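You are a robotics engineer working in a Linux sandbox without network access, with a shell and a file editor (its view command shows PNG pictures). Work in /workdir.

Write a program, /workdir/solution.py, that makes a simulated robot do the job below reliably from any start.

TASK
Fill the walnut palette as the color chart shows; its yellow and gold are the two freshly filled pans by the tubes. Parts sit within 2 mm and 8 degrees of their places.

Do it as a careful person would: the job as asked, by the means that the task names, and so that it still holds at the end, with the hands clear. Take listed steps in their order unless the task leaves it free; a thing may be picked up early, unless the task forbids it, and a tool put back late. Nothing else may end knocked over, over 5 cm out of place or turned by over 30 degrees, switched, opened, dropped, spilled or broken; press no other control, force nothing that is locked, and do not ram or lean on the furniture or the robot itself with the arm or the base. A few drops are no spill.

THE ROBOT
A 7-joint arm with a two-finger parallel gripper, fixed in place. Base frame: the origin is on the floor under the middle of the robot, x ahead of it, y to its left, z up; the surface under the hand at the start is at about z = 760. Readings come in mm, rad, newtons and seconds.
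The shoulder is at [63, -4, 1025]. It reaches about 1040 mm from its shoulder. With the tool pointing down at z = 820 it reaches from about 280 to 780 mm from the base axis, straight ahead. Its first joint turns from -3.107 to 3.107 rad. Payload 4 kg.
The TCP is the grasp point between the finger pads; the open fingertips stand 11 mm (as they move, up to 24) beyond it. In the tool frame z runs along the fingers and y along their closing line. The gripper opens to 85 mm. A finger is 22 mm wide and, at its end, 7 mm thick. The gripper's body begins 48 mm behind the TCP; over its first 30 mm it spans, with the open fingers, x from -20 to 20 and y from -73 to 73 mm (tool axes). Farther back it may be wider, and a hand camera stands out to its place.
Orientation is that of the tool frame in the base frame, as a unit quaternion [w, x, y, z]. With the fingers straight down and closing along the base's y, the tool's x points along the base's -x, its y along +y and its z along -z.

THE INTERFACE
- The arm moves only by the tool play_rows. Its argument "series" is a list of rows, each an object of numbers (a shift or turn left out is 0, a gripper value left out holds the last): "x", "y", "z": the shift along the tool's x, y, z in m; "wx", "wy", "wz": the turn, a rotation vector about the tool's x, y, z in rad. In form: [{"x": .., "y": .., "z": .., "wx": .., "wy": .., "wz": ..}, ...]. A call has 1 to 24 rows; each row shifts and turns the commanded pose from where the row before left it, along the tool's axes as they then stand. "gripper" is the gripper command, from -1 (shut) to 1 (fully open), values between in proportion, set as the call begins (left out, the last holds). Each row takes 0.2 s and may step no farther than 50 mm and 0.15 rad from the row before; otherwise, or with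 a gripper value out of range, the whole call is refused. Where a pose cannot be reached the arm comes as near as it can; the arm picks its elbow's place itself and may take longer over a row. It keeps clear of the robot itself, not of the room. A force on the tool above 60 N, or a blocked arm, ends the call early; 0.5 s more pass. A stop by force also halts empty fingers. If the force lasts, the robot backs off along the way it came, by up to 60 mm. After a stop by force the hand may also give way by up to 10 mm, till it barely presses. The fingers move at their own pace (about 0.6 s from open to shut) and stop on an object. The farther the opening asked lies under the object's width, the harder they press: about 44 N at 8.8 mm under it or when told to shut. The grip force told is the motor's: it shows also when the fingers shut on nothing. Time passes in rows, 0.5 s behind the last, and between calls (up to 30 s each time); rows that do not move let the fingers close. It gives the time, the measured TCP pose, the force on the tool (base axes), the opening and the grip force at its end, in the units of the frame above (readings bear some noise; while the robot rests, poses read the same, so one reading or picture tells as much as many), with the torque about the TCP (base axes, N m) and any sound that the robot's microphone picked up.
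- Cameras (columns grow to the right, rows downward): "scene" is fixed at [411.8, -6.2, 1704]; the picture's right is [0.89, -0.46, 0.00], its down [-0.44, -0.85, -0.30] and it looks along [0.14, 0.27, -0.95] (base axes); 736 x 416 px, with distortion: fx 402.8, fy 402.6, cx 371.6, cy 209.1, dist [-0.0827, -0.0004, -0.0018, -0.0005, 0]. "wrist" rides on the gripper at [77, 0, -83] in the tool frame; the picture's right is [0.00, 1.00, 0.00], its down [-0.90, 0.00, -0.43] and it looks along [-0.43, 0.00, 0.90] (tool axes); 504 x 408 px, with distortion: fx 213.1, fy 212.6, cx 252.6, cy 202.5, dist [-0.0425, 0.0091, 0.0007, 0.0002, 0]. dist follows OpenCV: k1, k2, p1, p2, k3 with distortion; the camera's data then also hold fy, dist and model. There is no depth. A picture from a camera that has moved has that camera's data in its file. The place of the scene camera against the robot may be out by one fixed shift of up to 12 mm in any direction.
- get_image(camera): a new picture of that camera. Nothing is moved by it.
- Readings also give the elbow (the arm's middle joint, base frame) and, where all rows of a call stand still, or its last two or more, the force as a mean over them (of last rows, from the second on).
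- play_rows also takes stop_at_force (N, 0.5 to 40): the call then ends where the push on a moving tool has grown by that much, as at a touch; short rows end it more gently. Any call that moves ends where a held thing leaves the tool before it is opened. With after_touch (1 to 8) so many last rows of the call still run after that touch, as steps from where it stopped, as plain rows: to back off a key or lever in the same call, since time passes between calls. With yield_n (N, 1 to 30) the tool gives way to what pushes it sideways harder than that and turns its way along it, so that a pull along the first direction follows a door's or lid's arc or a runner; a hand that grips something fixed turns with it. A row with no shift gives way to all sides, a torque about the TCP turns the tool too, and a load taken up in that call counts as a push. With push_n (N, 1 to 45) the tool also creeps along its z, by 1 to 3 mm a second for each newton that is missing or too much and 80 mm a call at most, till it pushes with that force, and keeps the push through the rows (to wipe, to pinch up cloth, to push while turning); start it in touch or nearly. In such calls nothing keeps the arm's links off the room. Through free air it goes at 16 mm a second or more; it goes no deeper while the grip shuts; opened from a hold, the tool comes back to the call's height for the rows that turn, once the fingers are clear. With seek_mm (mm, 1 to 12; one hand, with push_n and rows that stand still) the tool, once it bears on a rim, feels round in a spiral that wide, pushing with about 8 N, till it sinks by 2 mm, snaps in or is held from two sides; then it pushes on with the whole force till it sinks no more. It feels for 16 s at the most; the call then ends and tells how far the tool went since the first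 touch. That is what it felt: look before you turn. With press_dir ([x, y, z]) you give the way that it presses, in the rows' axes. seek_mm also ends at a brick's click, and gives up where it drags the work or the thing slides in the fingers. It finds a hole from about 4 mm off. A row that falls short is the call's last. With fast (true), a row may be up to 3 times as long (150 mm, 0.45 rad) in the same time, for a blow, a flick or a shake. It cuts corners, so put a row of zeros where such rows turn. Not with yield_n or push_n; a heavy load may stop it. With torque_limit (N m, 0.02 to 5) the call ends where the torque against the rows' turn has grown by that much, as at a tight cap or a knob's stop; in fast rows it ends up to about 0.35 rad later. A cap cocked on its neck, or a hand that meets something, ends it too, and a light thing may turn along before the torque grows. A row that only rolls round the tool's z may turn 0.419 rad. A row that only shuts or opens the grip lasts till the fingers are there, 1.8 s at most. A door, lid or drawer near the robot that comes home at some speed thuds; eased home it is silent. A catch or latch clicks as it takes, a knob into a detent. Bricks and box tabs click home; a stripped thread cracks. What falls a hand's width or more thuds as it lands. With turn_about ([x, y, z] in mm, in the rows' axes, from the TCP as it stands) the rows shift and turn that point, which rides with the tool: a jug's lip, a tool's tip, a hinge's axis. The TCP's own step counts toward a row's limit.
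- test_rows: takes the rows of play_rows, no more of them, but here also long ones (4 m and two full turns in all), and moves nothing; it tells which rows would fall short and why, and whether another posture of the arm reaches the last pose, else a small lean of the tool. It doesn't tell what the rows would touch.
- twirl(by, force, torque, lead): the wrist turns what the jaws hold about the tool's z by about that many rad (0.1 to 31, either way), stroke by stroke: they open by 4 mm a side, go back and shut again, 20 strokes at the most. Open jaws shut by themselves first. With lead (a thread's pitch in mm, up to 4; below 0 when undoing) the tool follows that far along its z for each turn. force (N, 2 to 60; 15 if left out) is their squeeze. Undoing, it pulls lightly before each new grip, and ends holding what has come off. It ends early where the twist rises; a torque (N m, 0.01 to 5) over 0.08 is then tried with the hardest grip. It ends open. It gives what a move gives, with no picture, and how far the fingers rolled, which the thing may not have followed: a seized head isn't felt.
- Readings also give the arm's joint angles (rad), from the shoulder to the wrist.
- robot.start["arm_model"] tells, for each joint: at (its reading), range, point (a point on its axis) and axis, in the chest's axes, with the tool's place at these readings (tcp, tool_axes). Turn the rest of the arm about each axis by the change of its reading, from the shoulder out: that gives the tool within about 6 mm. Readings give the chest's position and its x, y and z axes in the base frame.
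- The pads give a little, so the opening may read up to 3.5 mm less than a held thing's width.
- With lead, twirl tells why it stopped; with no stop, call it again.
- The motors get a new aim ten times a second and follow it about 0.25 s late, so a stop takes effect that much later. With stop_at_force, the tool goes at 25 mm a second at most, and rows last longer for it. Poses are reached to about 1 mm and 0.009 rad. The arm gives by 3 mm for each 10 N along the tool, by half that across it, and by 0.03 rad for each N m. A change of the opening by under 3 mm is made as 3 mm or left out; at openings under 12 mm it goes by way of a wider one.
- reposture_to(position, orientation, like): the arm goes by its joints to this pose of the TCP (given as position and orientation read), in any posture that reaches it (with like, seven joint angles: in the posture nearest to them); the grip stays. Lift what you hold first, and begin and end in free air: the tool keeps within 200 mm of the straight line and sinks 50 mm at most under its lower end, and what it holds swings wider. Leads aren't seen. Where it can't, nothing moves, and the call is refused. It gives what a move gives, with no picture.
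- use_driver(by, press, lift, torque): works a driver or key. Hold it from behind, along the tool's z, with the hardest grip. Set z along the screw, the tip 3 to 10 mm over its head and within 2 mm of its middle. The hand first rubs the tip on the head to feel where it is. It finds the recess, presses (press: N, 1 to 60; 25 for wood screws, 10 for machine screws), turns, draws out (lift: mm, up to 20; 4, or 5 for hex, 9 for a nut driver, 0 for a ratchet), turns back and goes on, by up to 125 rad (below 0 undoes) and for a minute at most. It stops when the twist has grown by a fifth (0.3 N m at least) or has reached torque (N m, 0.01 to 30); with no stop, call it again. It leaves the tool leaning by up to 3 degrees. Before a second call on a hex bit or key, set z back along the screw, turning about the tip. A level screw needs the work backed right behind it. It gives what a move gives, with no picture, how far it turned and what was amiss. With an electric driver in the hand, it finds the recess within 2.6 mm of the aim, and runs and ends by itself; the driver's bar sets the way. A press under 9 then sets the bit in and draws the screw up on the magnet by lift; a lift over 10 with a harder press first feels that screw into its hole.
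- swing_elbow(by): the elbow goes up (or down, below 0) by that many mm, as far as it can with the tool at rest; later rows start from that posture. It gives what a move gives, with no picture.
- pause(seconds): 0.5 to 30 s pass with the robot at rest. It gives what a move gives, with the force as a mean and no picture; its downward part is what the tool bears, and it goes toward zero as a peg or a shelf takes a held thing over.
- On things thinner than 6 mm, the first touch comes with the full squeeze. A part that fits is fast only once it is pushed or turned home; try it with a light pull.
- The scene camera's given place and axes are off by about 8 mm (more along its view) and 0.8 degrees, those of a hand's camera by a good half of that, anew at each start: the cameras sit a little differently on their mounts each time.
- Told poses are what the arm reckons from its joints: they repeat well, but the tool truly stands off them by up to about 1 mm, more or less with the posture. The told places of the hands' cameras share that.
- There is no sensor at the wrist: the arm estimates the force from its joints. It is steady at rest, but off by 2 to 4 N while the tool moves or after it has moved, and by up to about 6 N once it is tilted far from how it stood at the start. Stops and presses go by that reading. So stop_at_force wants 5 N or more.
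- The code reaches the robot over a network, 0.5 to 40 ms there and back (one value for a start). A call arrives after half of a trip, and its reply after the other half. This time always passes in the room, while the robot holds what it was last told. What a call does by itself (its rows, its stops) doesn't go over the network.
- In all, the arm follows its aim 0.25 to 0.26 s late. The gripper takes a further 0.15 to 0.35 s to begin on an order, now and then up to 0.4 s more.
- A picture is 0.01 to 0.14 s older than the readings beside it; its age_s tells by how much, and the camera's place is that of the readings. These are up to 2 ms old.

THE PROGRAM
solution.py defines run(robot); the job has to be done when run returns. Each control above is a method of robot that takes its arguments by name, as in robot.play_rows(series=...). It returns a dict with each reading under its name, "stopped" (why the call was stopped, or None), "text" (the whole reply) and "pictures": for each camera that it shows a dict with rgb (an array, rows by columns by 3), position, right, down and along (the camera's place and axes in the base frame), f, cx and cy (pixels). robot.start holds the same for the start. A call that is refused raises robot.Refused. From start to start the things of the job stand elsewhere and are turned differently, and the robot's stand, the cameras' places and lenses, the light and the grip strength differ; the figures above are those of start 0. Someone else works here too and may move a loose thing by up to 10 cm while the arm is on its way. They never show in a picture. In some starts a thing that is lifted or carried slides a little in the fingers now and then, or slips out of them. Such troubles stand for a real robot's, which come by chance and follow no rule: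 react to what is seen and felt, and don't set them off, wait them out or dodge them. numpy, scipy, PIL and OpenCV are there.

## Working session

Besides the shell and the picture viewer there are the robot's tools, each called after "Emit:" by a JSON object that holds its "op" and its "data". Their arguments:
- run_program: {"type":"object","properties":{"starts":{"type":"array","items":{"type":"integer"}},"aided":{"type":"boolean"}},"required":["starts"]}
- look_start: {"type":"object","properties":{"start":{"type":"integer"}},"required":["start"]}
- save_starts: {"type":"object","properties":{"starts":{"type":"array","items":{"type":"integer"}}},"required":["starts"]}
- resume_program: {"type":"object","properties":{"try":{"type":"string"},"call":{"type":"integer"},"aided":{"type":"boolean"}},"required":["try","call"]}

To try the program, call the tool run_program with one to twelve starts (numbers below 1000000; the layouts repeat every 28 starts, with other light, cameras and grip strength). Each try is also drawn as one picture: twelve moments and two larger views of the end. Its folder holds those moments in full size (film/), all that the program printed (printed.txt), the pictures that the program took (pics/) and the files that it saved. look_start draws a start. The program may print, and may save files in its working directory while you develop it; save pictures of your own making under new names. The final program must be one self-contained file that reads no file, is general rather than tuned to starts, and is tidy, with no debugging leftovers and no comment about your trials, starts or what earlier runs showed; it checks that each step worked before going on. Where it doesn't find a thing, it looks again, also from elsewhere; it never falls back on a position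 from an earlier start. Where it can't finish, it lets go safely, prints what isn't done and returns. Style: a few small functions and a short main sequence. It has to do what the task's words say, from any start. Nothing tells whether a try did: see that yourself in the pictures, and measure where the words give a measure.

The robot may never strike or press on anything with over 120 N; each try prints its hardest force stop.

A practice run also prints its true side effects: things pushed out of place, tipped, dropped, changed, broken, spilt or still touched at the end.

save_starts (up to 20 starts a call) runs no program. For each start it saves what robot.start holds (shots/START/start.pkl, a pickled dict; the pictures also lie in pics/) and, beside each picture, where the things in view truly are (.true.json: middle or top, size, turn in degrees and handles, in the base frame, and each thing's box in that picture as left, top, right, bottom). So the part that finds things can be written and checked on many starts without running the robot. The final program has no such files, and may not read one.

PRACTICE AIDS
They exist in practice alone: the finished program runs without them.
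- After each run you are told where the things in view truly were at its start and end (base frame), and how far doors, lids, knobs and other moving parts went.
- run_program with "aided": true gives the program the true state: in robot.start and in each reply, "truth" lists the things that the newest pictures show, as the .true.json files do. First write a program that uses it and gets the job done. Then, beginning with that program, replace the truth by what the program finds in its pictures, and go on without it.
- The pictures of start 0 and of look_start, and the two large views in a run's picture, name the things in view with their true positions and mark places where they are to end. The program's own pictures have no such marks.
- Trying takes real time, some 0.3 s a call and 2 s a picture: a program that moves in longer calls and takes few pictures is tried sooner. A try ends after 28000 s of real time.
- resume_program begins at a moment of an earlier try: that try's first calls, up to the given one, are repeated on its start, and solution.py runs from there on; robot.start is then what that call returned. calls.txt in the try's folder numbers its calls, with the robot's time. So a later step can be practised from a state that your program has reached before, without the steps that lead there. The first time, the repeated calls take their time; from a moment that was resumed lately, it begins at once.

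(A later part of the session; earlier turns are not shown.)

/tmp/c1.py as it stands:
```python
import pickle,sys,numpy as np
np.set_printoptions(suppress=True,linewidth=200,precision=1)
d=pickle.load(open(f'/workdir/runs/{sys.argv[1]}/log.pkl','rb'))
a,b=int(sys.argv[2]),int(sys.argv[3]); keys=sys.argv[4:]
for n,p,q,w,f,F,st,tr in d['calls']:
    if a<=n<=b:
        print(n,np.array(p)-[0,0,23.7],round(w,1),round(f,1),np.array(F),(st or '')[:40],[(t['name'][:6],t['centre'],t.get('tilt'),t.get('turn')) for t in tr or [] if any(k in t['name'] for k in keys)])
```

Emit:
{"op": "run_program", "data": {"starts": [4004,4005,4006,4007,4008,4009,4010,4011,4012,4013,4014,4015], "aided": true}}

```text
start 4004: the program ran to its end; ended at 837 s after 618 calls; force stops 0; side effects: none; picture: runs/045_start4004/film.png
truly, at the start (base frame, mm): arylide yellow deep half pan middle [545.0, 505.0, 765.0], turned 105.0 degrees; quinacridone gold half pan middle [515.0, 466.0, 765.0], turned 61.0 degrees; scarlet half pan middle [700.0, 229.0, 769.0], turned -119.0 degrees; rose half pan middle [335.0, 410.0, 771.0], turned 125.0 degrees; violet half pan middle [742.0, 139.0, 771.0], turned 20.0 degrees; cobalt half pan middle [583.0, 141.0, 771.0], turned 5.0 degrees; olive half pan middle [360.0, 530.0, 771.0], turned 64.0 degrees; slate half pan middle [348.0, 323.0, 771.0], turned 146.0 degrees; lemon whole pan middle [689.0, 84.0, 771.0], turned -77.0 degrees; orange whole pan middle [398.0, 476.0, 771.0], turned 42.0 degrees; crimson whole pan middle [611.0, 173.0, 771.0], turned 48.0 degrees; prussian whole pan middle [307.0, 474.0, 771.0], turned 38.0 degrees; turquoise whole pan middle [596.0, 94.0, 771.0], turned 37.0 degrees; emerald whole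 pan middle [303.0, 352.0, 771.0], turned -37.0 degrees; chestnut whole pan middle [430.0, 444.0, 771.0], turned 36.0 degrees; black whole pan middle [643.0, 141.0, 771.0], turned 54.0 degrees
truly, at the end (base frame, mm): arylide yellow deep half pan middle [475.0, 407.0, 782.0], turned 45.0 degrees; quinacridone gold half pan middle [491.0, 391.0, 782.0], turned 44.0 degrees; scarlet half pan middle [506.0, 376.0, 782.0], turned -135.0 degrees; rose half pan middle [521.0, 360.0, 782.0], turned 45.0 degrees; violet half pan middle [538.0, 344.0, 782.0], turned 48.0 degrees; cobalt half pan middle [554.0, 329.0, 782.0], turned 44.0 degrees; olive half pan middle [569.0, 314.0, 782.0], turned -135.0 degrees; slate half pan middle [585.0, 298.0, 782.0], turned -135.0 degrees; lemon whole pan middle [447.0, 378.0, 782.0], turned -135.0 degrees; orange whole pan middle [463.0, 362.0, 782.0], turned -136.0 degrees; crimson whole pan middle [478.0, 347.0, 782.0], turned 45.0 degrees; prussian whole pan middle [494.0, 332.0, 782.0], turned -136.0 degrees; turquoise whole pan middle [510.0, 316.0, 782.0], turned 45.0 degrees; emerald whole pan middle [525.0, 300.0, 782.0], turned 45.0 degrees; chestnut whole pan middle [541.0, 285.0, 782.0], turned 44.0 degrees; black whole pan middle [556.0, 270.0, 782.0], turned -136.0 degrees
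gold: the fingers did not close on it
The palette is filled.

start 4005: the program ran to its end; ended at 757 s after 549 calls; force stops 0; side effects: none; picture: runs/045_start4005/film.png
truly, at the start (base frame, mm): arylide yellow deep half pan middle [474.0, 543.0, 765.0], turned -175.0 degrees; quinacridone gold half pan middle [581.0, 423.0, 765.0], turned -46.0 degrees; scarlet half pan middle [621.0, 253.0, 771.0], turned 46.0 degrees; rose half pan middle [317.0, 466.0, 771.0], turned 42.0 degrees; violet half pan middle [726.0, 174.0, 768.0], turned 76.0 degrees; cobalt half pan middle [467.0, 142.0, 768.0], turned -177.0 degrees; olive half pan middle [321.0, 564.0, 771.0], turned -123.0 degrees; slate half pan middle [311.0, 407.0, 771.0], turned 155.0 degrees; lemon whole pan middle [663.0, 146.0, 771.0], turned -38.0 degrees; orange whole pan middle [363.0, 511.0, 771.0], turned 42.0 degrees; crimson whole pan middle [576.0, 208.0, 771.0], turned 48.0 degrees; prussian whole pan middle [277.0, 503.0, 771.0], turned 27.0 degrees; turquoise whole pan middle [561.0, 129.0, 771.0], turned 37.0 degrees; emerald whole pan middle [235.0, 390.0, 771.0], turned 41.0 degrees; chestnut whole pan middle [428.0, 502.0, 769.0], turned -117.0 degrees; black whole pan middle [607.0, 176.0, 771.0], turned 54.0 degrees
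truly, at the end (base frame, mm): arylide yellow deep half pan middle [440.0, 441.0, 782.0], turned 46.0 degrees; quinacridone gold half pan middle [456.0, 425.0, 782.0], turned -134.0 degrees; scarlet half pan middle [471.0, 410.0, 782.0], turned 46.0 degrees; rose half pan middle [487.0, 395.0, 782.0], turned -135.0 degrees; violet half pan middle [502.0, 380.0, 782.0], turned 45.0 degrees; cobalt half pan middle [518.0, 363.0, 782.0], turned -135.0 degrees; olive half pan middle [534.0, 349.0, 782.0], turned -135.0 degrees; slate half pan middle [549.0, 333.0, 782.0], turned -134.0 degrees; lemon whole pan middle [412.0, 413.0, 782.0], turned -134.0 degrees; orange whole pan middle [427.0, 398.0, 782.0], turned -134.0 degrees; crimson whole pan middle [443.0, 382.0, 782.0], turned 46.0 degrees; prussian whole pan middle [458.0, 367.0, 782.0], turned -134.0 degrees; turquoise whole pan middle [474.0, 351.0, 782.0], turned 45.0 degrees; emerald whole pan middle [490.0, 335.0, 782.0], turned 46.0 degrees; chestnut whole pan middle [505.0, 320.0, 782.0], turned -134.0 degrees; black whole pan middle [521.0, 305.0, 782.0], turned -134.0 degrees
The palette is filled.

start 4006: the program ran to its end; ended at 687 s after 519 calls; force stops 0; side effects: none; picture: runs/045_start4006/film.png
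truly, at the start (base frame, mm): arylide yellow deep half pan middle [486.0, 370.0, 765.0], turned 159.0 degrees; quinacridone gold half pan middle [592.0, 324.0, 765.0], turned 57.0 degrees; scarlet half pan middle [686.0, 107.0, 768.0], turned -58.0 degrees; rose half pan middle [364.0, 284.0, 771.0], turned 145.0 degrees; violet half pan middle [733.0, 6.0, 771.0], turned 170.0 degrees; cobalt half pan middle [528.0, -42.0, 771.0], turned 145.0 degrees; olive half pan middle [366.0, 366.0, 771.0], turned 54.0 degrees; slate half pan middle [306.0, 182.0, 771.0], turned -172.0 degrees; lemon whole pan middle [692.0, -50.0, 771.0], turned 90.0 degrees; orange whole pan middle [398.0, 335.0, 771.0], turned 42.0 degrees; crimson whole pan middle [611.0, 31.0, 771.0], turned 48.0 degrees; prussian whole pan middle [310.0, 357.0, 770.0], turned 32.0 degrees; turquoise whole pan middle [564.0, -71.0, 771.0], turned 107.0 degrees; emerald whole pan middle [306.0, 243.0, 771.0], turned 51.0 degrees; chestnut whole pan middle [430.0, 303.0, 771.0], turned 36.0 degrees; black whole pan middle [643.0, 0.0, 771.0], turned 54.0 degrees
truly, at the end (base frame, mm): arylide yellow deep half pan middle [475.0, 265.0, 782.0], turned 45.0 degrees; quinacridone gold half pan middle [491.0, 249.0, 782.0], turned 45.0 degrees; scarlet half pan middle [506.0, 235.0, 782.0], turned -135.0 degrees; rose half pan middle [523.0, 219.0, 782.0], turned 45.0 degrees; violet half pan middle [538.0, 203.0, 782.0], turned 45.0 degrees; cobalt half pan middle [554.0, 187.0, 782.0], turned -135.0 degrees; olive half pan middle [570.0, 172.0, 782.0], turned -136.0 degrees; slate half pan middle [585.0, 157.0, 782.0], turned -136.0 degrees; lemon whole pan middle [447.0, 237.0, 782.0], turned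 44.0 degrees; orange whole pan middle [463.0, 221.0, 782.0], turned -135.0 degrees; crimson whole pan middle [479.0, 206.0, 782.0], turned 45.0 degrees; prussian whole pan middle [494.0, 190.0, 782.0], turned -135.0 degrees; turquoise whole pan middle [510.0, 174.0, 782.0], turned 45.0 degrees; emerald whole pan middle [525.0, 159.0, 782.0], turned -135.0 degrees; chestnut whole pan middle [541.0, 144.0, 782.0], turned 45.0 degrees; black whole pan middle [556.0, 129.0, 782.0], turned -135.0 degrees
The palette is filled.

start 4007: the program ran to its end; ended at 710 s after 522 calls; force stops 0; side effects: none; picture: runs/045_start4007/film.png
truly, at the start (base frame, mm): arylide yellow deep half pan middle [452.0, 498.0, 765.0], turned 89.0 degrees; quinacridone gold half pan middle [501.0, 424.0, 765.0], turned 13.0 degrees; scarlet half pan middle [550.0, 253.0, 771.0], turned 46.0 degrees; rose half pan middle [208.0, 434.0, 771.0], turned -150.0 degrees; violet half pan middle [618.0, 143.0, 769.0], turned -48.0 degrees; cobalt half pan middle [426.0, 158.0, 771.0], turned -124.0 degrees; olive half pan middle [215.0, 535.0, 771.0], turned -125.0 degrees; slate half pan middle [215.0, 333.0, 769.0], turned 52.0 degrees; lemon whole pan middle [571.0, 116.0, 771.0], turned 18.0 degrees; orange whole pan middle [271.0, 484.0, 771.0], turned 63.0 degrees; crimson whole pan middle [505.0, 208.0, 771.0], turned 48.0 degrees; prussian whole pan middle [167.0, 501.0, 769.0], turned 12.0 degrees; turquoise whole pan middle [507.0, 108.0, 771.0], turned -73.0 degrees; emerald whole pan middle [148.0, 406.0, 771.0], turned -24.0 degrees; chestnut whole pan middle [324.0, 480.0, 771.0], turned 36.0 degrees; black whole pan middle [537.0, 176.0, 771.0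], turned 54.0 degrees
truly, at the end (base frame, mm): arylide yellow deep half pan middle [369.0, 442.0, 782.0], turned 45.0 degrees; quinacridone gold half pan middle [385.0, 427.0, 782.0], turned -135.0 degrees; scarlet half pan middle [400.0, 411.0, 782.0], turned 45.0 degrees; rose half pan middle [416.0, 395.0, 782.0], turned 45.0 degrees; violet half pan middle [432.0, 380.0, 782.0], turned 46.0 degrees; cobalt half pan middle [448.0, 364.0, 782.0], turned 45.0 degrees; olive half pan middle [463.0, 349.0, 782.0], turned -134.0 degrees; slate half pan middle [479.0, 334.0, 782.0], turned 46.0 degrees; lemon whole pan middle [341.0, 414.0, 782.0], turned 45.0 degrees; orange whole pan middle [357.0, 398.0, 782.0], turned -135.0 degrees; crimson whole pan middle [373.0, 382.0, 782.0], turned 45.0 degrees; prussian whole pan middle [387.0, 367.0, 782.0], turned -135.0 degrees; turquoise whole pan middle [403.0, 352.0, 782.0], turned -135.0 degrees; emerald whole pan middle [419.0, 336.0, 782.0], turned 46.0 degrees; chestnut whole pan middle [434.0, 321.0, 782.0], turned 45.0 degrees; black whole pan middle [450.0, 305.0, 782.0], turned -135.0 degrees
The palette is filled.

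start 4008: the program ran to its end; ended at 743 s after 545 calls; force stops 0; side effects: none; picture: runs/045_start4008/film.png
truly, at the start (base frame, mm): arylide yellow deep half pan middle [571.0, 478.0, 765.0], turned 53.0 degrees; quinacridone gold half pan middle [659.0, 406.0, 765.0], turned -8.0 degrees; scarlet half pan middle [727.0, 218.0, 771.0], turned 46.0 degrees; rose half pan middle [389.0, 433.0, 771.0], turned 14.0 degrees; violet half pan middle [803.0, 196.0, 769.0], turned 48.0 degrees; cobalt half pan middle [629.0, 140.0, 771.0], turned 75.0 degrees; olive half pan middle [437.0, 508.0, 771.0], turned 54.0 degrees; slate half pan middle [389.0, 307.0, 771.0], turned 5.0 degrees; lemon whole pan middle [753.0, 81.0, 771.0], turned -147.0 degrees; orange whole pan middle [515.0, 489.0, 769.0], turned 166.0 degrees; crimson whole pan middle [682.0, 173.0, 771.0], turned 48.0 degrees; prussian whole pan middle [370.0, 486.0, 771.0], turned -51.0 degrees; turquoise whole pan middle [636.0, 71.0, 771.0], turned 22.0 degrees; emerald whole pan middle [397.0, 381.0, 771.0], turned -37.0 degrees; chestnut whole pan middle [490.0, 438.0, 771.0], turned 52.0 degrees; black whole pan middle [713.0, 141.0, 771.0], turned 54.0 degrees
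truly, at the end (base frame, mm): arylide yellow deep half pan middle [546.0, 406.0, 782.0], turned 44.0 degrees; quinacridone gold half pan middle [562.0, 391.0, 782.0], turned -136.0 degrees; scarlet half pan middle [577.0, 375.0, 782.0], turned 44.0 degrees; rose half pan middle [593.0, 360.0, 782.0], turned -136.0 degrees; violet half pan middle [609.0, 345.0, 782.0], turned 44.0 degrees; cobalt half pan middle [624.0, 329.0, 782.0], turned -135.0 degrees; olive half pan middle [640.0, 314.0, 782.0], turned -136.0 degrees; slate half pan middle [656.0, 298.0, 782.0], turned 44.0 degrees; lemon whole pan middle [518.0, 378.0, 782.0], turned -136.0 degrees; orange whole pan middle [534.0, 363.0, 782.0], turned 44.0 degrees; crimson whole pan middle [549.0, 347.0, 782.0], turned 45.0 degrees; prussian whole pan middle [564.0, 331.0, 782.0], turned 44.0 degrees; turquoise whole pan middle [581.0, 316.0, 782.0], turned 44.0 degrees; emerald whole pan middle [596.0, 301.0, 782.0], turned 44.0 degrees; chestnut whole pan middle [612.0, 285.0, 782.0], turned -136.0 degrees; black whole pan middle [627.0, 270.0, 782.0], turned -136.0 degrees
The palette is filled.

start 4009: the program ran to its end; ended at 693 s after 507 calls; force stops 0; side effects: none; picture: runs/045_start4009/film.png
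truly, at the start (base frame, mm): arylide yellow deep half pan middle [589.0, 452.0, 765.0], turned 13.0 degrees; quinacridone gold half pan middle [572.0, 398.0, 765.0], turned -107.0 degrees; scarlet half pan middle [752.0, 167.0, 771.0], turned -23.0 degrees; rose half pan middle [423.0, 360.0, 771.0], turned 42.0 degrees; violet half pan middle [800.0, 59.0, 771.0], turned -49.0 degrees; cobalt half pan middle [626.0, 42.0, 771.0], turned -144.0 degrees; olive half pan middle [437.0, 437.0, 771.0], turned 54.0 degrees; slate half pan middle [384.0, 268.0, 771.0], turned 116.0 degrees; lemon whole pan middle [745.0, 38.0, 771.0], turned 48.0 degrees; orange whole pan middle [469.0, 405.0, 771.0], turned 42.0 degrees; crimson whole pan middle [682.0, 102.0, 771.0], turned 48.0 degrees; prussian whole pan middle [370.0, 422.0, 769.0], turned 66.0 degrees; turquoise whole pan middle [667.0, 24.0, 771.0], turned 37.0 degrees; emerald whole pan middle [377.0, 313.0, 771.0], turned 51.0 degrees; chestnut whole pan middle [500.0, 374.0, 771.0], turned 36.0 degrees; black whole pan middle [713.0, 70.0, 771.0], turned 54.0 degrees
truly, at the end (base frame, mm): arylide yellow deep half pan middle [546.0, 334.0, 782.0], turned -134.0 degrees; quinacridone gold half pan middle [561.0, 320.0, 782.0], turned -134.0 degrees; scarlet half pan middle [578.0, 303.0, 782.0], turned -135.0 degrees; rose half pan middle [593.0, 289.0, 782.0], turned -135.0 degrees; violet half pan middle [609.0, 273.0, 782.0], turned -134.0 degrees; cobalt half pan middle [624.0, 257.0, 782.0], turned 45.0 degrees; olive half pan middle [640.0, 242.0, 782.0], turned -134.0 degrees; slate half pan middle [655.0, 226.0, 782.0], turned -134.0 degrees; lemon whole pan middle [518.0, 306.0, 782.0], turned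 46.0 degrees; orange whole pan middle [534.0, 291.0, 782.0], turned -134.0 degrees; crimson whole pan middle [549.0, 275.0, 782.0], turned 45.0 degrees; prussian whole pan middle [565.0, 259.0, 782.0], turned 45.0 degrees; turquoise whole pan middle [580.0, 244.0, 782.0], turned 45.0 degrees; emerald whole pan middle [597.0, 229.0, 782.0], turned -135.0 degrees; chestnut whole pan middle [611.0, 214.0, 782.0], turned 45.0 degrees; black whole pan middle [628.0, 198.0, 782.0], turned -135.0 degrees
The palette is filled.

start 4010: the program ran to its end; ended at 879 s after 654 calls; force stops 0; side effects: none; picture: runs/045_start4010/film.png
truly, at the start (base frame, mm): arylide yellow deep half pan middle [596.0, 66.0, 765.0], turned -36.0 degrees; quinacridone gold half pan middle [598.0, 10.0, 765.0], turned 12.0 degrees; scarlet half pan middle [462.0, -222.0, 771.0], turned -170.0 degrees; rose half pan middle [429.0, 164.0, 771.0], turned 80.0 degrees; violet half pan middle [468.0, -300.0, 771.0], turned -2.0 degrees; cobalt half pan middle [338.0, -210.0, 771.0], turned -2.0 degrees; olive half pan middle [483.0, 236.0, 769.0], turned 143.0 degrees; slate half pan middle [338.0, 110.0, 771.0], turned 2.0 degrees; lemon whole pan middle [379.0, -307.0, 771.0], turned -138.0 degrees; orange whole pan middle [511.0, 174.0, 769.0], turned 24.0 degrees; crimson whole pan middle [404.0, -210.0, 771.0], turned 3.0 degrees; prussian whole pan middle [436.0, 239.0, 769.0], turned 38.0 degrees; turquoise whole pan middle [345.0, -244.0, 771.0], turned 18.0 degrees; emerald whole pan middle [300.0, 159.0, 771.0], turned 96.0 degrees; chestnut whole pan middle [468.0, 110.0, 771.0], turned -9.0 degrees; black whole pan middle [404.0, -255.0, 771.0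], turned 9.0 degrees
truly, at the end (base frame, mm): arylide yellow deep half pan middle [474.0, 52.0, 782.0], turned -180.0 degrees; quinacridone gold half pan middle [473.0, 29.0, 782.0], turned -180.0 degrees; scarlet half pan middle [474.0, 8.0, 782.0], turned -180.0 degrees; rose half pan middle [474.0, -14.0, 782.0], turned -180.0 degrees; violet half pan middle [474.0, -36.0, 782.0], turned 0.0 degrees; cobalt half pan middle [474.0, -58.0, 782.0], turned 179.0 degrees; olive half pan middle [474.0, -80.0, 782.0], turned -180.0 degrees; slate half pan middle [474.0, -103.0, 782.0], turned 0.0 degrees; lemon whole pan middle [434.0, 51.0, 782.0], turned 180.0 degrees; orange whole pan middle [433.0, 29.0, 782.0], turned -180.0 degrees; crimson whole pan middle [434.0, 7.0, 782.0], turned 0.0 degrees; prussian whole pan middle [434.0, -14.0, 782.0], turned -180.0 degrees; turquoise whole pan middle [434.0, -37.0, 782.0], turned 1.0 degrees; emerald whole pan middle [434.0, -59.0, 782.0], turned -180.0 degrees; chestnut whole pan middle [433.0, -81.0, 782.0], turned 0.0 degrees; black whole pan middle [434.0, -103.0, 782.0], turned -179.0 degrees
rose: a move fell short (stopped in row 13: the held thing left the tool; the commanded pose is now the measured one)
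The palette is filled.

start 4011: the program ran to its end; ended at 717 s after 541 calls; force stops 0; side effects: none; picture: runs/045_start4011/film.png
truly, at the start (base frame, mm): arylide yellow deep half pan middle [576.0, -67.0, 765.0], turned -100.0 degrees; quinacridone gold half pan middle [533.0, -145.0, 765.0], turned 89.0 degrees; scarlet half pan middle [506.0, -360.0, 769.0], turned -66.0 degrees; rose half pan middle [403.0, 44.0, 771.0], turned 67.0 degrees; violet half pan middle [503.0, -488.0, 770.0], turned 142.0 degrees; cobalt half pan middle [301.0, -335.0, 771.0], turned 37.0 degrees; olive half pan middle [499.0, 88.0, 768.0], turned -178.0 degrees; slate half pan middle [359.0, -53.0, 771.0], turned 59.0 degrees; lemon whole pan middle [404.0, -450.0, 771.0], turned 3.0 degrees; orange whole pan middle [468.0, 5.0, 771.0], turned -3.0 degrees; crimson whole pan middle [404.0, -360.0, 771.0], turned 3.0 degrees; prussian whole pan middle [376.0, 89.0, 769.0], turned 59.0 degrees; turquoise whole pan middle [307.0, -424.0, 771.0], turned -13.0 degrees; emerald whole pan middle [338.0, 5.0, 771.0], turned 6.0 degrees; chestnut whole pan middle [468.0, -40.0, 771.0], turned -9.0 degrees; black whole pan middle [404.0, -405.0, 771.0], turned 9.0 degrees
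truly, at the end (base frame, mm): arylide yellow deep half pan middle [474.0, -99.0, 782.0], turned 179.0 degrees; quinacridone gold half pan middle [474.0, -121.0, 782.0], turned 0.0 degrees; scarlet half pan middle [474.0, -143.0, 782.0], turned -180.0 degrees; rose half pan middle [473.0, -165.0, 782.0], turned 0.0 degrees; violet half pan middle [474.0, -187.0, 782.0], turned 179.0 degrees; cobalt half pan middle [473.0, -209.0, 782.0], turned 180.0 degrees; olive half pan middle [473.0, -231.0, 782.0], turned 180.0 degrees; slate half pan middle [474.0, -254.0, 782.0], turned -180.0 degrees; lemon whole pan middle [433.0, -99.0, 782.0], turned -1.0 degrees; orange whole pan middle [433.0, -121.0, 782.0], turned 180.0 degrees; crimson whole pan middle [433.0, -143.0, 782.0], turned -1.0 degrees; prussian whole pan middle [434.0, -165.0, 782.0], turned 179.0 degrees; turquoise whole pan middle [434.0, -187.0, 782.0], turned -1.0 degrees; emerald whole pan middle [434.0, -210.0, 782.0], turned 179.0 degrees; chestnut whole pan middle [434.0, -231.0, 782.0], turned 0.0 degrees; black whole pan middle [434.0, -253.0, 782.0], turned 179.0 degrees
The palette is filled.

start 4012: the program ran to its end; ended at 758 s after 557 calls; force stops 0; side effects: none; picture: runs/045_start4012/film.png
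truly, at the start (base frame, mm): arylide yellow deep half pan middle [583.0, 405.0, 765.0], turned 45.0 degrees; quinacridone gold half pan middle [548.0, 476.0, 765.0], turned -15.0 degrees; scarlet half pan middle [656.0, 218.0, 771.0], turned 46.0 degrees; rose half pan middle [353.0, 431.0, 771.0], turned 42.0 degrees; violet half pan middle [696.0, 150.0, 771.0], turned -46.0 degrees; cobalt half pan middle [502.0, 108.0, 768.0], turned 157.0 degrees; olive half pan middle [366.0, 508.0, 771.0], turned 54.0 degrees; slate half pan middle [305.0, 320.0, 771.0], turned 68.0 degrees; lemon whole pan middle [684.0, 66.0, 769.0], turned -121.0 degrees; orange whole pan middle [398.0, 476.0, 771.0], turned 42.0 degrees; crimson whole pan middle [607.0, 188.0, 771.0], turned -132.0 degrees; prussian whole pan middle [315.0, 492.0, 771.0], turned -14.0 degrees; turquoise whole pan middle [596.0, 94.0, 771.0], turned 37.0 degrees; emerald whole pan middle [255.0, 370.0, 771.0], turned -64.0 degrees; chestnut whole pan middle [430.0, 444.0, 771.0], turned 36.0 degrees; black whole pan middle [643.0, 141.0, 771.0], turned 54.0 degrees
truly, at the end (base frame, mm): arylide yellow deep half pan middle [476.0, 407.0, 782.0], turned 45.0 degrees; quinacridone gold half pan middle [491.0, 391.0, 782.0], turned -136.0 degrees; scarlet half pan middle [507.0, 375.0, 782.0], turned 44.0 degrees; rose half pan middle [523.0, 360.0, 782.0], turned -135.0 degrees; violet half pan middle [538.0, 345.0, 782.0], turned -135.0 degrees; cobalt half pan middle [554.0, 329.0, 782.0], turned -134.0 degrees; olive half pan middle [570.0, 313.0, 782.0], turned 45.0 degrees; slate half pan middle [585.0, 298.0, 782.0], turned -135.0 degrees; lemon whole pan middle [448.0, 379.0, 782.0],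 turned -134.0 degrees; orange whole pan middle [463.0, 363.0, 782.0], turned -134.0 degrees; crimson whole pan middle [479.0, 347.0, 782.0], turned -134.0 degrees; prussian whole pan middle [494.0, 331.0, 782.0], turned -134.0 degrees; turquoise whole pan middle [509.0, 316.0, 782.0], turned 46.0 degrees; emerald whole pan middle [526.0, 301.0, 782.0], turned 46.0 degrees; chestnut whole pan middle [541.0, 285.0, 782.0], turned 46.0 degrees; black whole pan middle [556.0, 269.0, 782.0], turned -135.0 degrees
The palette is filled.

start 4013: the program ran to its end; ended at 713 s after 541 calls; force stops 0; side effects: none; picture: runs/045_start4013/film.png
truly, at the start (base frame, mm): arylide yellow deep half pan middle [455.0, 385.0, 765.0], turned 49.0 degrees; quinacridone gold half pan middle [354.0, 504.0, 765.0], turned 115.0 degrees; scarlet half pan middle [515.0, 218.0, 771.0], turned 46.0 degrees; rose half pan middle [211.0, 431.0, 771.0], turned 42.0 degrees; violet half pan middle [605.0, 165.0, 771.0], turned -171.0 degrees; cobalt half pan middle [423.0, 126.0, 771.0], turned 43.0 degrees; olive half pan middle [272.0, 522.0, 768.0], turned -33.0 degrees; slate half pan middle [200.0, 333.0, 771.0], turned 17.0 degrees; lemon whole pan middle [508.0, 69.0, 771.0], turned -111.0 degrees; orange whole pan middle [241.0, 460.0, 771.0], turned -134.0 degrees; crimson whole pan middle [469.0, 173.0, 771.0], turned 48.0 degrees; prussian whole pan middle [140.0, 454.0, 771.0], turned -165.0 degrees; turquoise whole pan middle [455.0, 94.0, 771.0], turned 37.0 degrees; emerald whole pan middle [143.0, 359.0, 771.0], turned -41.0 degrees; chestnut whole pan middle [288.0, 444.0, 771.0], turned 36.0 degrees; black whole pan middle [501.0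, 141.0, 771.0], turned 54.0 degrees
truly, at the end (base frame, mm): arylide yellow deep half pan middle [334.0, 407.0, 782.0], turned 45.0 degrees; quinacridone gold half pan middle [350.0, 391.0, 782.0], turned 45.0 degrees; scarlet half pan middle [365.0, 376.0, 782.0], turned 45.0 degrees; rose half pan middle [380.0, 360.0, 782.0], turned -135.0 degrees; violet half pan middle [396.0, 345.0, 782.0], turned 45.0 degrees; cobalt half pan middle [412.0, 328.0, 782.0], turned -135.0 degrees; olive half pan middle [427.0, 314.0, 782.0], turned 45.0 degrees; slate half pan middle [443.0, 298.0, 782.0], turned 45.0 degrees; lemon whole pan middle [306.0, 378.0, 782.0], turned -136.0 degrees; orange whole pan middle [321.0, 363.0, 782.0], turned 45.0 degrees; crimson whole pan middle [338.0, 347.0, 782.0], turned 45.0 degrees; prussian whole pan middle [353.0, 331.0, 782.0], turned 45.0 degrees; turquoise whole pan middle [368.0, 316.0, 782.0], turned 45.0 degrees; emerald whole pan middle [384.0, 300.0, 782.0], turned 45.0 degrees; chestnut whole pan middle [399.0, 285.0, 782.0], turned 44.0 degrees; black whole pan middle [415.0, 269.0, 782.0], turned -135.0 degrees
yellow: the fingers did not close on it
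The palette is filled.

start 4014: the program ran to its end; ended at 926 s after 700 calls; force stops 0; side effects: none; picture: runs/045_start4014/film.png
truly, at the start (base frame, mm): arylide yellow deep half pan middle [586.0, 24.0, 765.0], turned 148.0 degrees; quinacridone gold half pan middle [570.0, -17.0, 765.0], turned 5.0 degrees; scarlet half pan middle [504.0, -278.0, 770.0], turned -113.0 degrees; rose half pan middle [404.0, 105.0, 771.0], turned -3.0 degrees; violet half pan middle [484.0, -375.0, 771.0], turned 117.0 degrees; cobalt half pan middle [339.0, -242.0, 771.0], turned -17.0 degrees; olive half pan middle [468.0, 150.0, 771.0], turned 9.0 degrees; slate half pan middle [338.0, 60.0, 771.0], turned 2.0 degrees; lemon whole pan middle [359.0, -370.0, 771.0], turned 69.0 degrees; orange whole pan middle [485.0, 115.0, 771.0], turned -1.0 degrees; crimson whole pan middle [404.0, -260.0, 771.0], turned 3.0 degrees; prussian whole pan middle [420.0, 151.0, 771.0], turned 41.0 degrees; turquoise whole pan middle [308.0, -347.0, 771.0], turned 22.0 degrees; emerald whole pan middle [287.0, 82.0, 770.0], turned 82.0 degrees; chestnut whole pan middle [468.0, 60.0, 771.0], turned -9.0 degrees; black whole pan middle [404.0, -305.0, 771.0], turned 9.0 degrees
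truly, at the end (base frame, mm): arylide yellow deep half pan middle [474.0, 1.0, 782.0], turned 0.0 degrees; quinacridone gold half pan middle [474.0, -20.0, 782.0], turned 0.0 degrees; scarlet half pan middle [474.0, -43.0, 782.0], turned -179.0 degrees; rose half pan middle [473.0, -64.0, 782.0], turned 180.0 degrees; violet half pan middle [473.0, -87.0, 782.0], turned 1.0 degrees; cobalt half pan middle [474.0, -109.0, 782.0], turned -180.0 degrees; olive half pan middle [473.0, -131.0, 782.0], turned 1.0 degrees; slate half pan middle [474.0, -153.0, 782.0], turned 0.0 degrees; lemon whole pan middle [434.0, 1.0, 782.0], turned 1.0 degrees; orange whole pan middle [433.0, -21.0, 782.0], turned -179.0 degrees; crimson whole pan middle [433.0, -43.0, 782.0], turned 1.0 degrees; prussian whole pan middle [433.0, -65.0, 782.0], turned 1.0 degrees; turquoise whole pan middle [433.0, -87.0, 782.0], turned 1.0 degrees; emerald whole pan middle [434.0, -109.0, 782.0], turned -180.0 degrees; chestnut whole pan middle [434.0, -131.0, 782.0], turned 0.0 degrees; black whole pan middle [434.0, -153.0, 782.0], turned 179.0 degrees
rose: a move fell short (stopped in row 24: the held thing left the tool; the commanded pose is now the measured one)
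orange: it does not go into its place
emerald: a move fell short (stopped in row 4: the held thing left the tool; the commanded pose is now the measured one)
The palette is filled.

start 4015: the program ran to its end; ended at 683 s after 492 calls; force stops 0; side effects: none; picture: runs/045_start4015/film.png
truly, at the start (base frame, mm): arylide yellow deep half pan middle [453.0, 373.0, 765.0], turned -113.0 degrees; quinacridone gold half pan middle [524.0, 306.0, 765.0], turned 132.0 degrees; scarlet half pan middle [585.0, 147.0, 771.0], turned 46.0 degrees; rose half pan middle [282.0, 360.0, 771.0], turned 42.0 degrees; violet half pan middle [646.0, 64.0, 771.0], turned 100.0 degrees; cobalt half pan middle [494.0, 55.0, 771.0], turned 43.0 degrees; olive half pan middle [307.0, 458.0, 771.0], turned -85.0 degrees; slate half pan middle [233.0, 257.0, 771.0], turned 60.0 degrees; lemon whole pan middle [595.0, 13.0, 771.0], turned 16.0 degrees; orange whole pan middle [356.0, 434.0, 769.0], turned 57.0 degrees; crimson whole pan middle [551.0, 117.0, 771.0], turned -53.0 degrees; prussian whole pan middle [230.0, 408.0, 771.0], turned -136.0 degrees; turquoise whole pan middle [542.0, 33.0, 771.0], turned -116.0 degrees; emerald whole pan middle [220.0, 333.0, 771.0], turned 135.0 degrees; chestnut whole pan middle [349.0, 362.0, 771.0], turned -165.0 degrees; black whole pan middle [572.0, 70.0, 771.0], turned 54.0 degrees
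truly, at the end (base frame, mm): arylide yellow deep half pan middle [405.0, 336.0, 782.0], turned -136.0 degrees; quinacridone gold half pan middle [420.0, 321.0, 782.0], turned 44.0 degrees; scarlet half pan middle [436.0, 305.0, 782.0], turned 45.0 degrees; rose half pan middle [452.0, 290.0, 782.0], turned -135.0 degrees; violet half pan middle [468.0, 274.0, 782.0], turned 45.0 degrees; cobalt half pan middle [483.0, 258.0, 782.0], turned -135.0 degrees; olive half pan middle [499.0, 242.0, 782.0], turned 45.0 degrees; slate half pan middle [514.0, 228.0, 782.0], turned -135.0 degrees; lemon whole pan middle [377.0, 308.0, 782.0], turned 45.0 degrees; orange whole pan middle [392.0, 292.0, 782.0], turned -136.0 degrees; crimson whole pan middle [408.0, 277.0, 782.0], turned -136.0 degrees; prussian whole pan middle [423.0, 262.0, 782.0], turned 44.0 degrees; turquoise whole pan middle [439.0, 246.0, 782.0], turned -136.0 degrees; emerald whole pan middle [454.0, 230.0, 782.0], turned -136.0 degrees; chestnut whole pan middle [470.0, 214.0, 782.0], turned -135.0 degrees; black whole pan middle [486.0, 199.0, 782.0], turned -135.0 degrees
The palette is filled.
```

```bash
cd /workdir; for s in 4004 4013; do echo == $s; grep -B7 -A32 "did not close" runs/045_start$s/debug.txt | grep -v "follow\|seated" | cut -c1-150; done; echo == 4014;  grep -B14 -A40 "does not go" runs/045_start4014/debug.txt | grep -v "follow\|seated" | cut -c1-170; grep -h -m1 "seated brush" runs/045_start*/debug.txt; grep -h "grip brush" runs/045_start*/debug.txt | cut -d' ' -f5 | xargs
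```

```text
== 4004
[524 p119] sight gold (Fallen(pan=(16.0, 19.0, 10.0), posture='end'), (6.3), array([0., 0.]))
[526 p120] measure Fallen(pan=(16.0, 19.0, 10.0), posture='end') [540.7 322.  799.8] 3.4 0.48 1
[530 p122] measure Fallen(pan=(16.0, 19.0, 10.0), posture='end') [543.6 317.9 801.3] 35.9 0.76 21
[530 p122] face [1.35 1.28 1.36] False
[530 p122] grip Fallen(pan=(16.0, 19.0, 10.0), posture='end') 0.0 [-7.  0. -7.] False 69 9
[535 p122] held [ 9.8 -0.2 -1.4] 6.0
[535 p122] TROUBLE gold the fingers did not close on it
[551 p128] sight gold (Fallen(pan=(16.0, 19.0, 10.0), posture='side'), (6.2), array([-4.,  5.]))
[553 p129] measure Fallen(pan=(16.0, 19.0, 10.0), posture='side') [540.9 322.  799.4] 4.2 0.95 1
[553 p129] face [0.88 0.9  0.93] False
[553 p129] grip Fallen(pan=(16.0, 19.0, 10.0), posture='side') 3.1 [ 2.  0. -7.] False 48 0
[558 p129] held [-1.7 -0.1 -6.9] 19.2
[561 p130] spare 63.0 193.0 -32.0
[564 p130] down [634.  149.4 775.7] [ 0.2  0.9 -0.1  1.3  0.1  1.   0.5]
[569 p131] sight gold (Fallen(pan=(16.0, 19.0, 10.0), posture='side'), (5.2), array([ 0., -0.]))
== 4013
[481 p104] insert gold [-0.6  0.3  0.1] 0.8 [-0.  0. -0.]
[488 p106] sight yellow ('yellow', (0.8), array([ 4., -7.]))
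[490 p107] measure yellow [454.7 385.  773.1] 1.9 1.0 2
[490 p107] grip yellow 3.1 [-0.   0.  -4.3] True 3 0
[495 p107] held [ 0.1  0.6 -2.7] 9.9
[495 p107] TROUBLE yellow the fingers did not close on it
[511 p113] sight yellow ('yellow', (1.2), array([-5., -8.]))
[513 p114] measure yellow [448.7 377.3 772.4] 2.6 1.0 2
[513 p114] grip yellow 3.1 [-0.   0.  -4.3] True 3 0
[518 p114] held [-0.3 -0.1 -4.4] 19.2
[521 p115] drift yellow -1.55 0.6 5 true [[-1.2, 0.1, -0.8, 0]]
[524 p115] insert yellow [-0.4  0.4 -0.3] 1.2 [ 0. -0. -0.]
== 4014
[276 p63] drift lemon -0.01 1.0 14 true [[-0.0, -0.1, -0.5, 0]]
[279 p63] insert lemon [-0.3 -0.2 -0.6] 1.8 [1. 1. 1.]
[287 p65] sight orange ('orange', (1.4), array([0., 0.]))
[289 p66] measure orange [484.7 115.7 776.9] 0.6 0.98 1
[289 p66] grip orange 0.0 [ 2.  0. -6.] True 5 0
[294 p66] held [-1.7  0.5 -5.4] 29.9
[298 p67] drift orange -2.63 0.36 14 true [[-0.2, -0.4, 1.9, 0]]
[302 p67] insert orange [ 0.1 -0.5 -2. ] 2.9 [1. 2. 6.]
[305 p68] drift orange -2.63 0.93 14 true [[-0.3, 0.1, 1.3, 0]]
[309 p68] insert orange [-0.1 -0.6 -1.9] 2.8 [-2.  1.  8.]
[310 p68] TROUBLE orange it does not go into its place
[314 p69] spare 52.15039 -181.0 -40.0
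[316 p69] down [394.5  81.2 770. ] [ 0.2  0.5 -0.   2.2  0.   0.4 -0.2]
[331 p75] sight orange ('orange', (1.1), array([-1.,  0.]))
[333 p76] measure orange [392.2  81.2 776.4] 0.6 1.0 1
[333 p76] grip orange 0.0 [ 2.  0. -6.] True 2 0
[338 p76] held [-2.7  0.1 -5.8] 29.9
[341 p77] drift orange -0.66 0.93 14 true [[0.0, -0.0, 0.4, 0]]
[345 p77] insert orange [ 0.1 -0.1  0.5] 0.4 [-0.  1.  1.]
[352 p79] sight crimson ('crimson', (1.7), array([0., 0.]))
[354 p80] measure crimson [ 403.9 -260.2  777.3] 1.2 0.99 1
[354 p80] grip crimson 3.1 [ 2.  0. -6.] True 4 0
[359 p80] held [-1.7  0.2 -5.4] 29.9
[362 p81] drift crimson -0.4 1.0 14 true [[-0.6, 0.6, 0.2, 0]]
[365 p81] insert crimson [-0.   0.1  0.7] 0.2 [ 2. -0.  2.]
[372 p83] sight prussian ('prussian', (2.4), array([-0., -0.]))
[374 p84] measure prussian [419.7 150.9 776.2] 0.7 1.0 1
[374 p84] grip prussian 3.1 [ 2.  0. -6.] True 4 0
[379 p84] held [-2.2  0.1 -6.3] 29.9
[382 p85] drift prussian -0.2 1.0 14 true [[-0.0, -0.4, -0.2, 0]]
[429 p90] seated brush [-0.7 -0.   0. ] 1.0 32
[472 p97] seated brush [ 0.  -0.5  0. ] 1.0 32
[429 p90] seated brush [ 0.1 -0.3  0. ] 1.0 32
[450 p93] seated brush [-0.7 -0.5  0. ] 1.0 32
[472 p99] seated brush [-0.2 -0.1 -0. ] 1.0 32
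[431 p90] seated brush [-0.4 -0.7  0. ] 1.0 32
[560 p117] seated brush [-0.3 -0.2  0. ] 1.0 32
[465 p96] seated brush [ 0.4 -0.8  0. ] 1.0 32
[485 p114] seated brush [-0.4  0.2  0. ] 1.0 32
[416 p88] seated brush [-0.6  0.4  0. ] 1.0 32
[648 p161] seated brush [-0.6 -0.7  0. ] 1.0 32
[416 p87] seated brush [-0.5 -0.5  0. ] 1.0 32
0.0 0.0 0.0 0.0 0.0 0.0 0.0 0.0 0.0 0.0 0.0 0.0
```

```bash
cd /workdir; grep -n "gold\|Fallen\|SOUND\|!!\|MOVED" runs/045_start4004/debug.txt | grep -v seated | cut -c1-170 | head -40; grep "MOVED" runs/045_start4013/debug.txt; python3 /tmp/c1.py 045_start4013 486 497 aryl;  python3 /tmp/c1.py 045_start4014 288 318 orange
```

```text
187:[452 p95] sight gold ('gold', (1.3), array([-3.,  1.]))
188:[454 p96] measure gold [515.1 465.4 771.5] 1.8 1.0 2
189:[454 p96] grip gold 3.1 [-0.   0.  -4.3] True 3 0
192:[462 p97] drift gold 0.21 0.5 6 true [[-0.0, -0.1, -0.4, 0]]
193:[465 p97] insert gold [-0.5 -0.   0.6] 0.3 [ 0. -1. -1.]
203:[486 p101]   MOVED quinacridone gold half pan [491. 391. 782.] [541. 322. 790.] 87
232:[502 p108] sight gold None
234:[524 p119] sight gold (Fallen(pan=(16.0, 19.0, 10.0), posture='end'), (6.3), array([0., 0.]))
235:[526 p120] measure Fallen(pan=(16.0, 19.0, 10.0), posture='end') [540.7 322.  799.8] 3.4 0.48 1
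236:[530 p122] measure Fallen(pan=(16.0, 19.0, 10.0), posture='end') [543.6 317.9 801.3] 35.9 0.76 21
238:[530 p122] grip Fallen(pan=(16.0, 19.0, 10.0), posture='end') 0.0 [-7.  0. -7.] False 69 9
240:[535 p122] TROUBLE gold the fingers did not close on it
265:[551 p128] sight gold (Fallen(pan=(16.0, 19.0, 10.0), posture='side'), (6.2), array([-4.,  5.]))
266:[553 p129] measure Fallen(pan=(16.0, 19.0, 10.0), posture='side') [540.9 322.  799.4] 4.2 0.95 1
268:[553 p129] grip Fallen(pan=(16.0, 19.0, 10.0), posture='side') 3.1 [ 2.  0. -7.] False 48 0
272:[569 p131] sight gold (Fallen(pan=(16.0, 19.0, 10.0), posture='side'), (5.2), array([ 0., -0.]))
273:[571 p132] measure Fallen(pan=(16.0, 19.0, 10.0), posture='side') [633.  148.1 783.4] 3.6 1.0 1
275:[571 p132] grip Fallen(pan=(16.0, 19.0, 10.0), posture='side') 0.0 [ 4.  0. -7.] True 12 0
278:[583 p133]   MOVED quinacridone gold half pan [636. 151. 784.] [636. 151. 775.] 32
280:[588 p134] sight gold ('gold', (1.7), array([2., 3.]))
281:[590 p135] measure gold [632.4 148.8 777.3] 2.9 1.0 2
282:[590 p135] grip gold 0.0 [ 0.  -0.  -4.3] True 1 0
285:[598 p136] drift gold -0.35 0.17 6 true [[-0.5, 0.2, 0.3, 0]]
286:[601 p136] insert gold [-0.1 -0.2  0.2] 0.7 [ 1. -1. -1.]
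487 [413.7 426.7 806.6] 58.5 0.0 [ 0.1 -0.6 -0.9]  [('arylid', [455.0, 385.0, 765.0], 0, None)]
489 [454.4 384.8 802.9] 58.5 0.0 [-1.  -1.5  0.3]  [('arylid', [455.0, 385.0, 765.0], 0, None)]
491 [454.2 384.8 802.9] 26.5 0.1 [-0.2 -0.5  1.3]  [('arylid', [455.0, 385.0, 765.0], 0, None)]
492 [455.2 385.  781.6] 26.5 0.1 [ 1.3 -0.9  0.7]  [('arylid', [455.0, 385.0, 765.0], 0, None)]
493 [454.3 385.  777.1] 26.5 0.0 [ 1.3 -0.9  0.9]  [('arylid', [455.0, 385.0, 765.0], 0, None)]
494 [454.6 385.  768.9] 26.5 0.1 [-0.1 -0.4 -0.3]  [('arylid', [455.0, 385.0, 765.0], 0, None)]
495 [454.9 385.6 770.4] 9.9 0.0 [ 1.3 -0.7  3.5]  [('arylid', [452.0, 382.0, 765.0], 0, None)]
496 [454.9 385.5 770.4] 9.9 0.1 [ 1.2 -0.6  3.6]  [('arylid', [452.0, 382.0, 765.0], 0, None)]
497 [455.3 386.  770.4] 12.7 0.1 [2.2 0.  3.5]  [('arylid', [451.0, 381.0, 765.0], 0, None)]
288 [483.9 115.3 802.7] 58.0 0.1 [ 1.4 -0.2  0.7]  [('orange', [485.0, 115.0, 771.0], 0, None)]
290 [485.  117.6 802.8] 37.2 0.0 [0.9 0.3 0.8]  [('orange', [485.0, 115.0, 771.0], 0, None)]
291 [484.3 117.4 785.3] 37.2 0.0 [0.7 1.3 2.2]  [('orange', [485.0, 115.0, 771.0], 0, None)]
292 [485.2 117.7 779.9] 37.2 0.1 [1.  0.2 1.1]  [('orange', [485.0, 115.0, 771.0], 0, None)]
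293 [484.4 117.4 771.3] 37.2 0.0 [1.7 1.  2.2]  [('orange', [485.0, 115.0, 771.0], 0, None)]
294 [484.2 117.3 771.1] 29.9 28.2 [2.  0.9 1.4]  [('orange', [485.0, 115.0, 771.0], 0, None)]
295 [484.3 117.7 802.8] 29.9 28.7 [0.8 2.  0.7]  [('orange', [485.0, 115.0, 803.0], 0, None)]
296 [440.4  -7.  802.3] 29.6 28.0 [ 1.5 -0.3  2.2]  [('orange', [440.0, -5.0, 804.0], 0, None)]
297 [435.5 -22.9 802.7] 29.6 28.2 [1.3 1.3 0.2]  [('orange', [435.0, -21.0, 805.0], 0, None)]
299 [433.2 -23.  793.9] 29.6 28.5 [1.8 0.4 0.4]  [('orange', [433.0, -21.0, 796.0], 0, None)]
300 [433.6 -21.9 789.3] 29.6 27.8 [2.3 0.4 0.7]  [('orange', [434.0, -20.0, 791.0], 0, None)]
301 [433.3 -21.7 785.1] 29.6 27.9 [2.3 0.9 1.3] stopped in row 5: the force on the tool  [('orange', [433.0, -19.0, 787.0], 0, None)]
302 [433.4 -21.9 785. ] 29.6 28.3 [0.7 2.1 6.1]  [('orange', [433.0, -19.0, 787.0], 0, None)]
303 [433.8 -23.  800.5] 29.6 27.9 [1.2 0.2 1.3]  [('orange', [434.0, -21.0, 802.0], 0, None)]
304 [433.  -22.  802.3] 29.6 27.5 [1.2 0.1 1.3]  [('orange', [433.0, -20.0, 804.0], 0, None)]
306 [433.6 -22.6 793.6] 29.6 28.1 [1.7 0.6 2.1]  [('orange', [434.0, -20.0, 796.0], 0, None)]
307 [433.8 -22.4 790.5] 29.6 28.3 [1.2 0.  2.6]  [('orange', [434.0, -20.0, 792.0], 0, None)]
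308 [432.9 -21.6 785.1] 29.6 28.2 [ 0.1 -0.4  3.1] stopped in row 6: the force on the tool  [('orange', [433.0, -19.0, 787.0], 0, None)]
309 [433.2 -21.9 784.9] 29.6 28.0 [-1.6  1.   7.6]  [('orange', [433.0, -20.0, 787.0], 0, None)]
310 [433.8 -24.3 800.4] 29.6 27.7 [ 1.1 -0.1  3. ]  [('orange', [434.0, -22.0, 803.0], 0, None)]
311 [433.6 -24.3 800.1] 29.6 28.5 [ 1.  -0.2  3.1]  [('orange', [434.0, -22.0, 802.0], 0, None)]
312 [433.2 -24.1 802.6] 29.6 28.2 [1.1 0.1 2.9]  [('orange', [433.0, -22.0, 805.0], 0, None)]
313 [346.8  84.2 809. ] 29.6 28.1 [ 0.6 -1.3  1.3]  [('orange', [345.0, 84.0, 811.0], 1, None)]
315 [395.5  81.7 780. ] 29.6 27.9 [0.7 1.3 1.9]  [('orange', [393.0, 81.0, 782.0], 1, None)]
316 [394.5  81.1 770. ] 29.6 27.9 [2.  0.4 1.8]  [('orange', [392.0, 81.0, 772.0], 1, None)]
317 [394.5  81.1 770. ] 32.8 0.0 [2.1 0.4 1.7]  [('orange', [392.0, 81.0, 771.0], 0, None)]
318 [394.5  81.1 770. ] 36.7 0.1 [2.4 0.1 1.9]  [('orange', [392.0, 81.0, 771.0], 0, None)]
```

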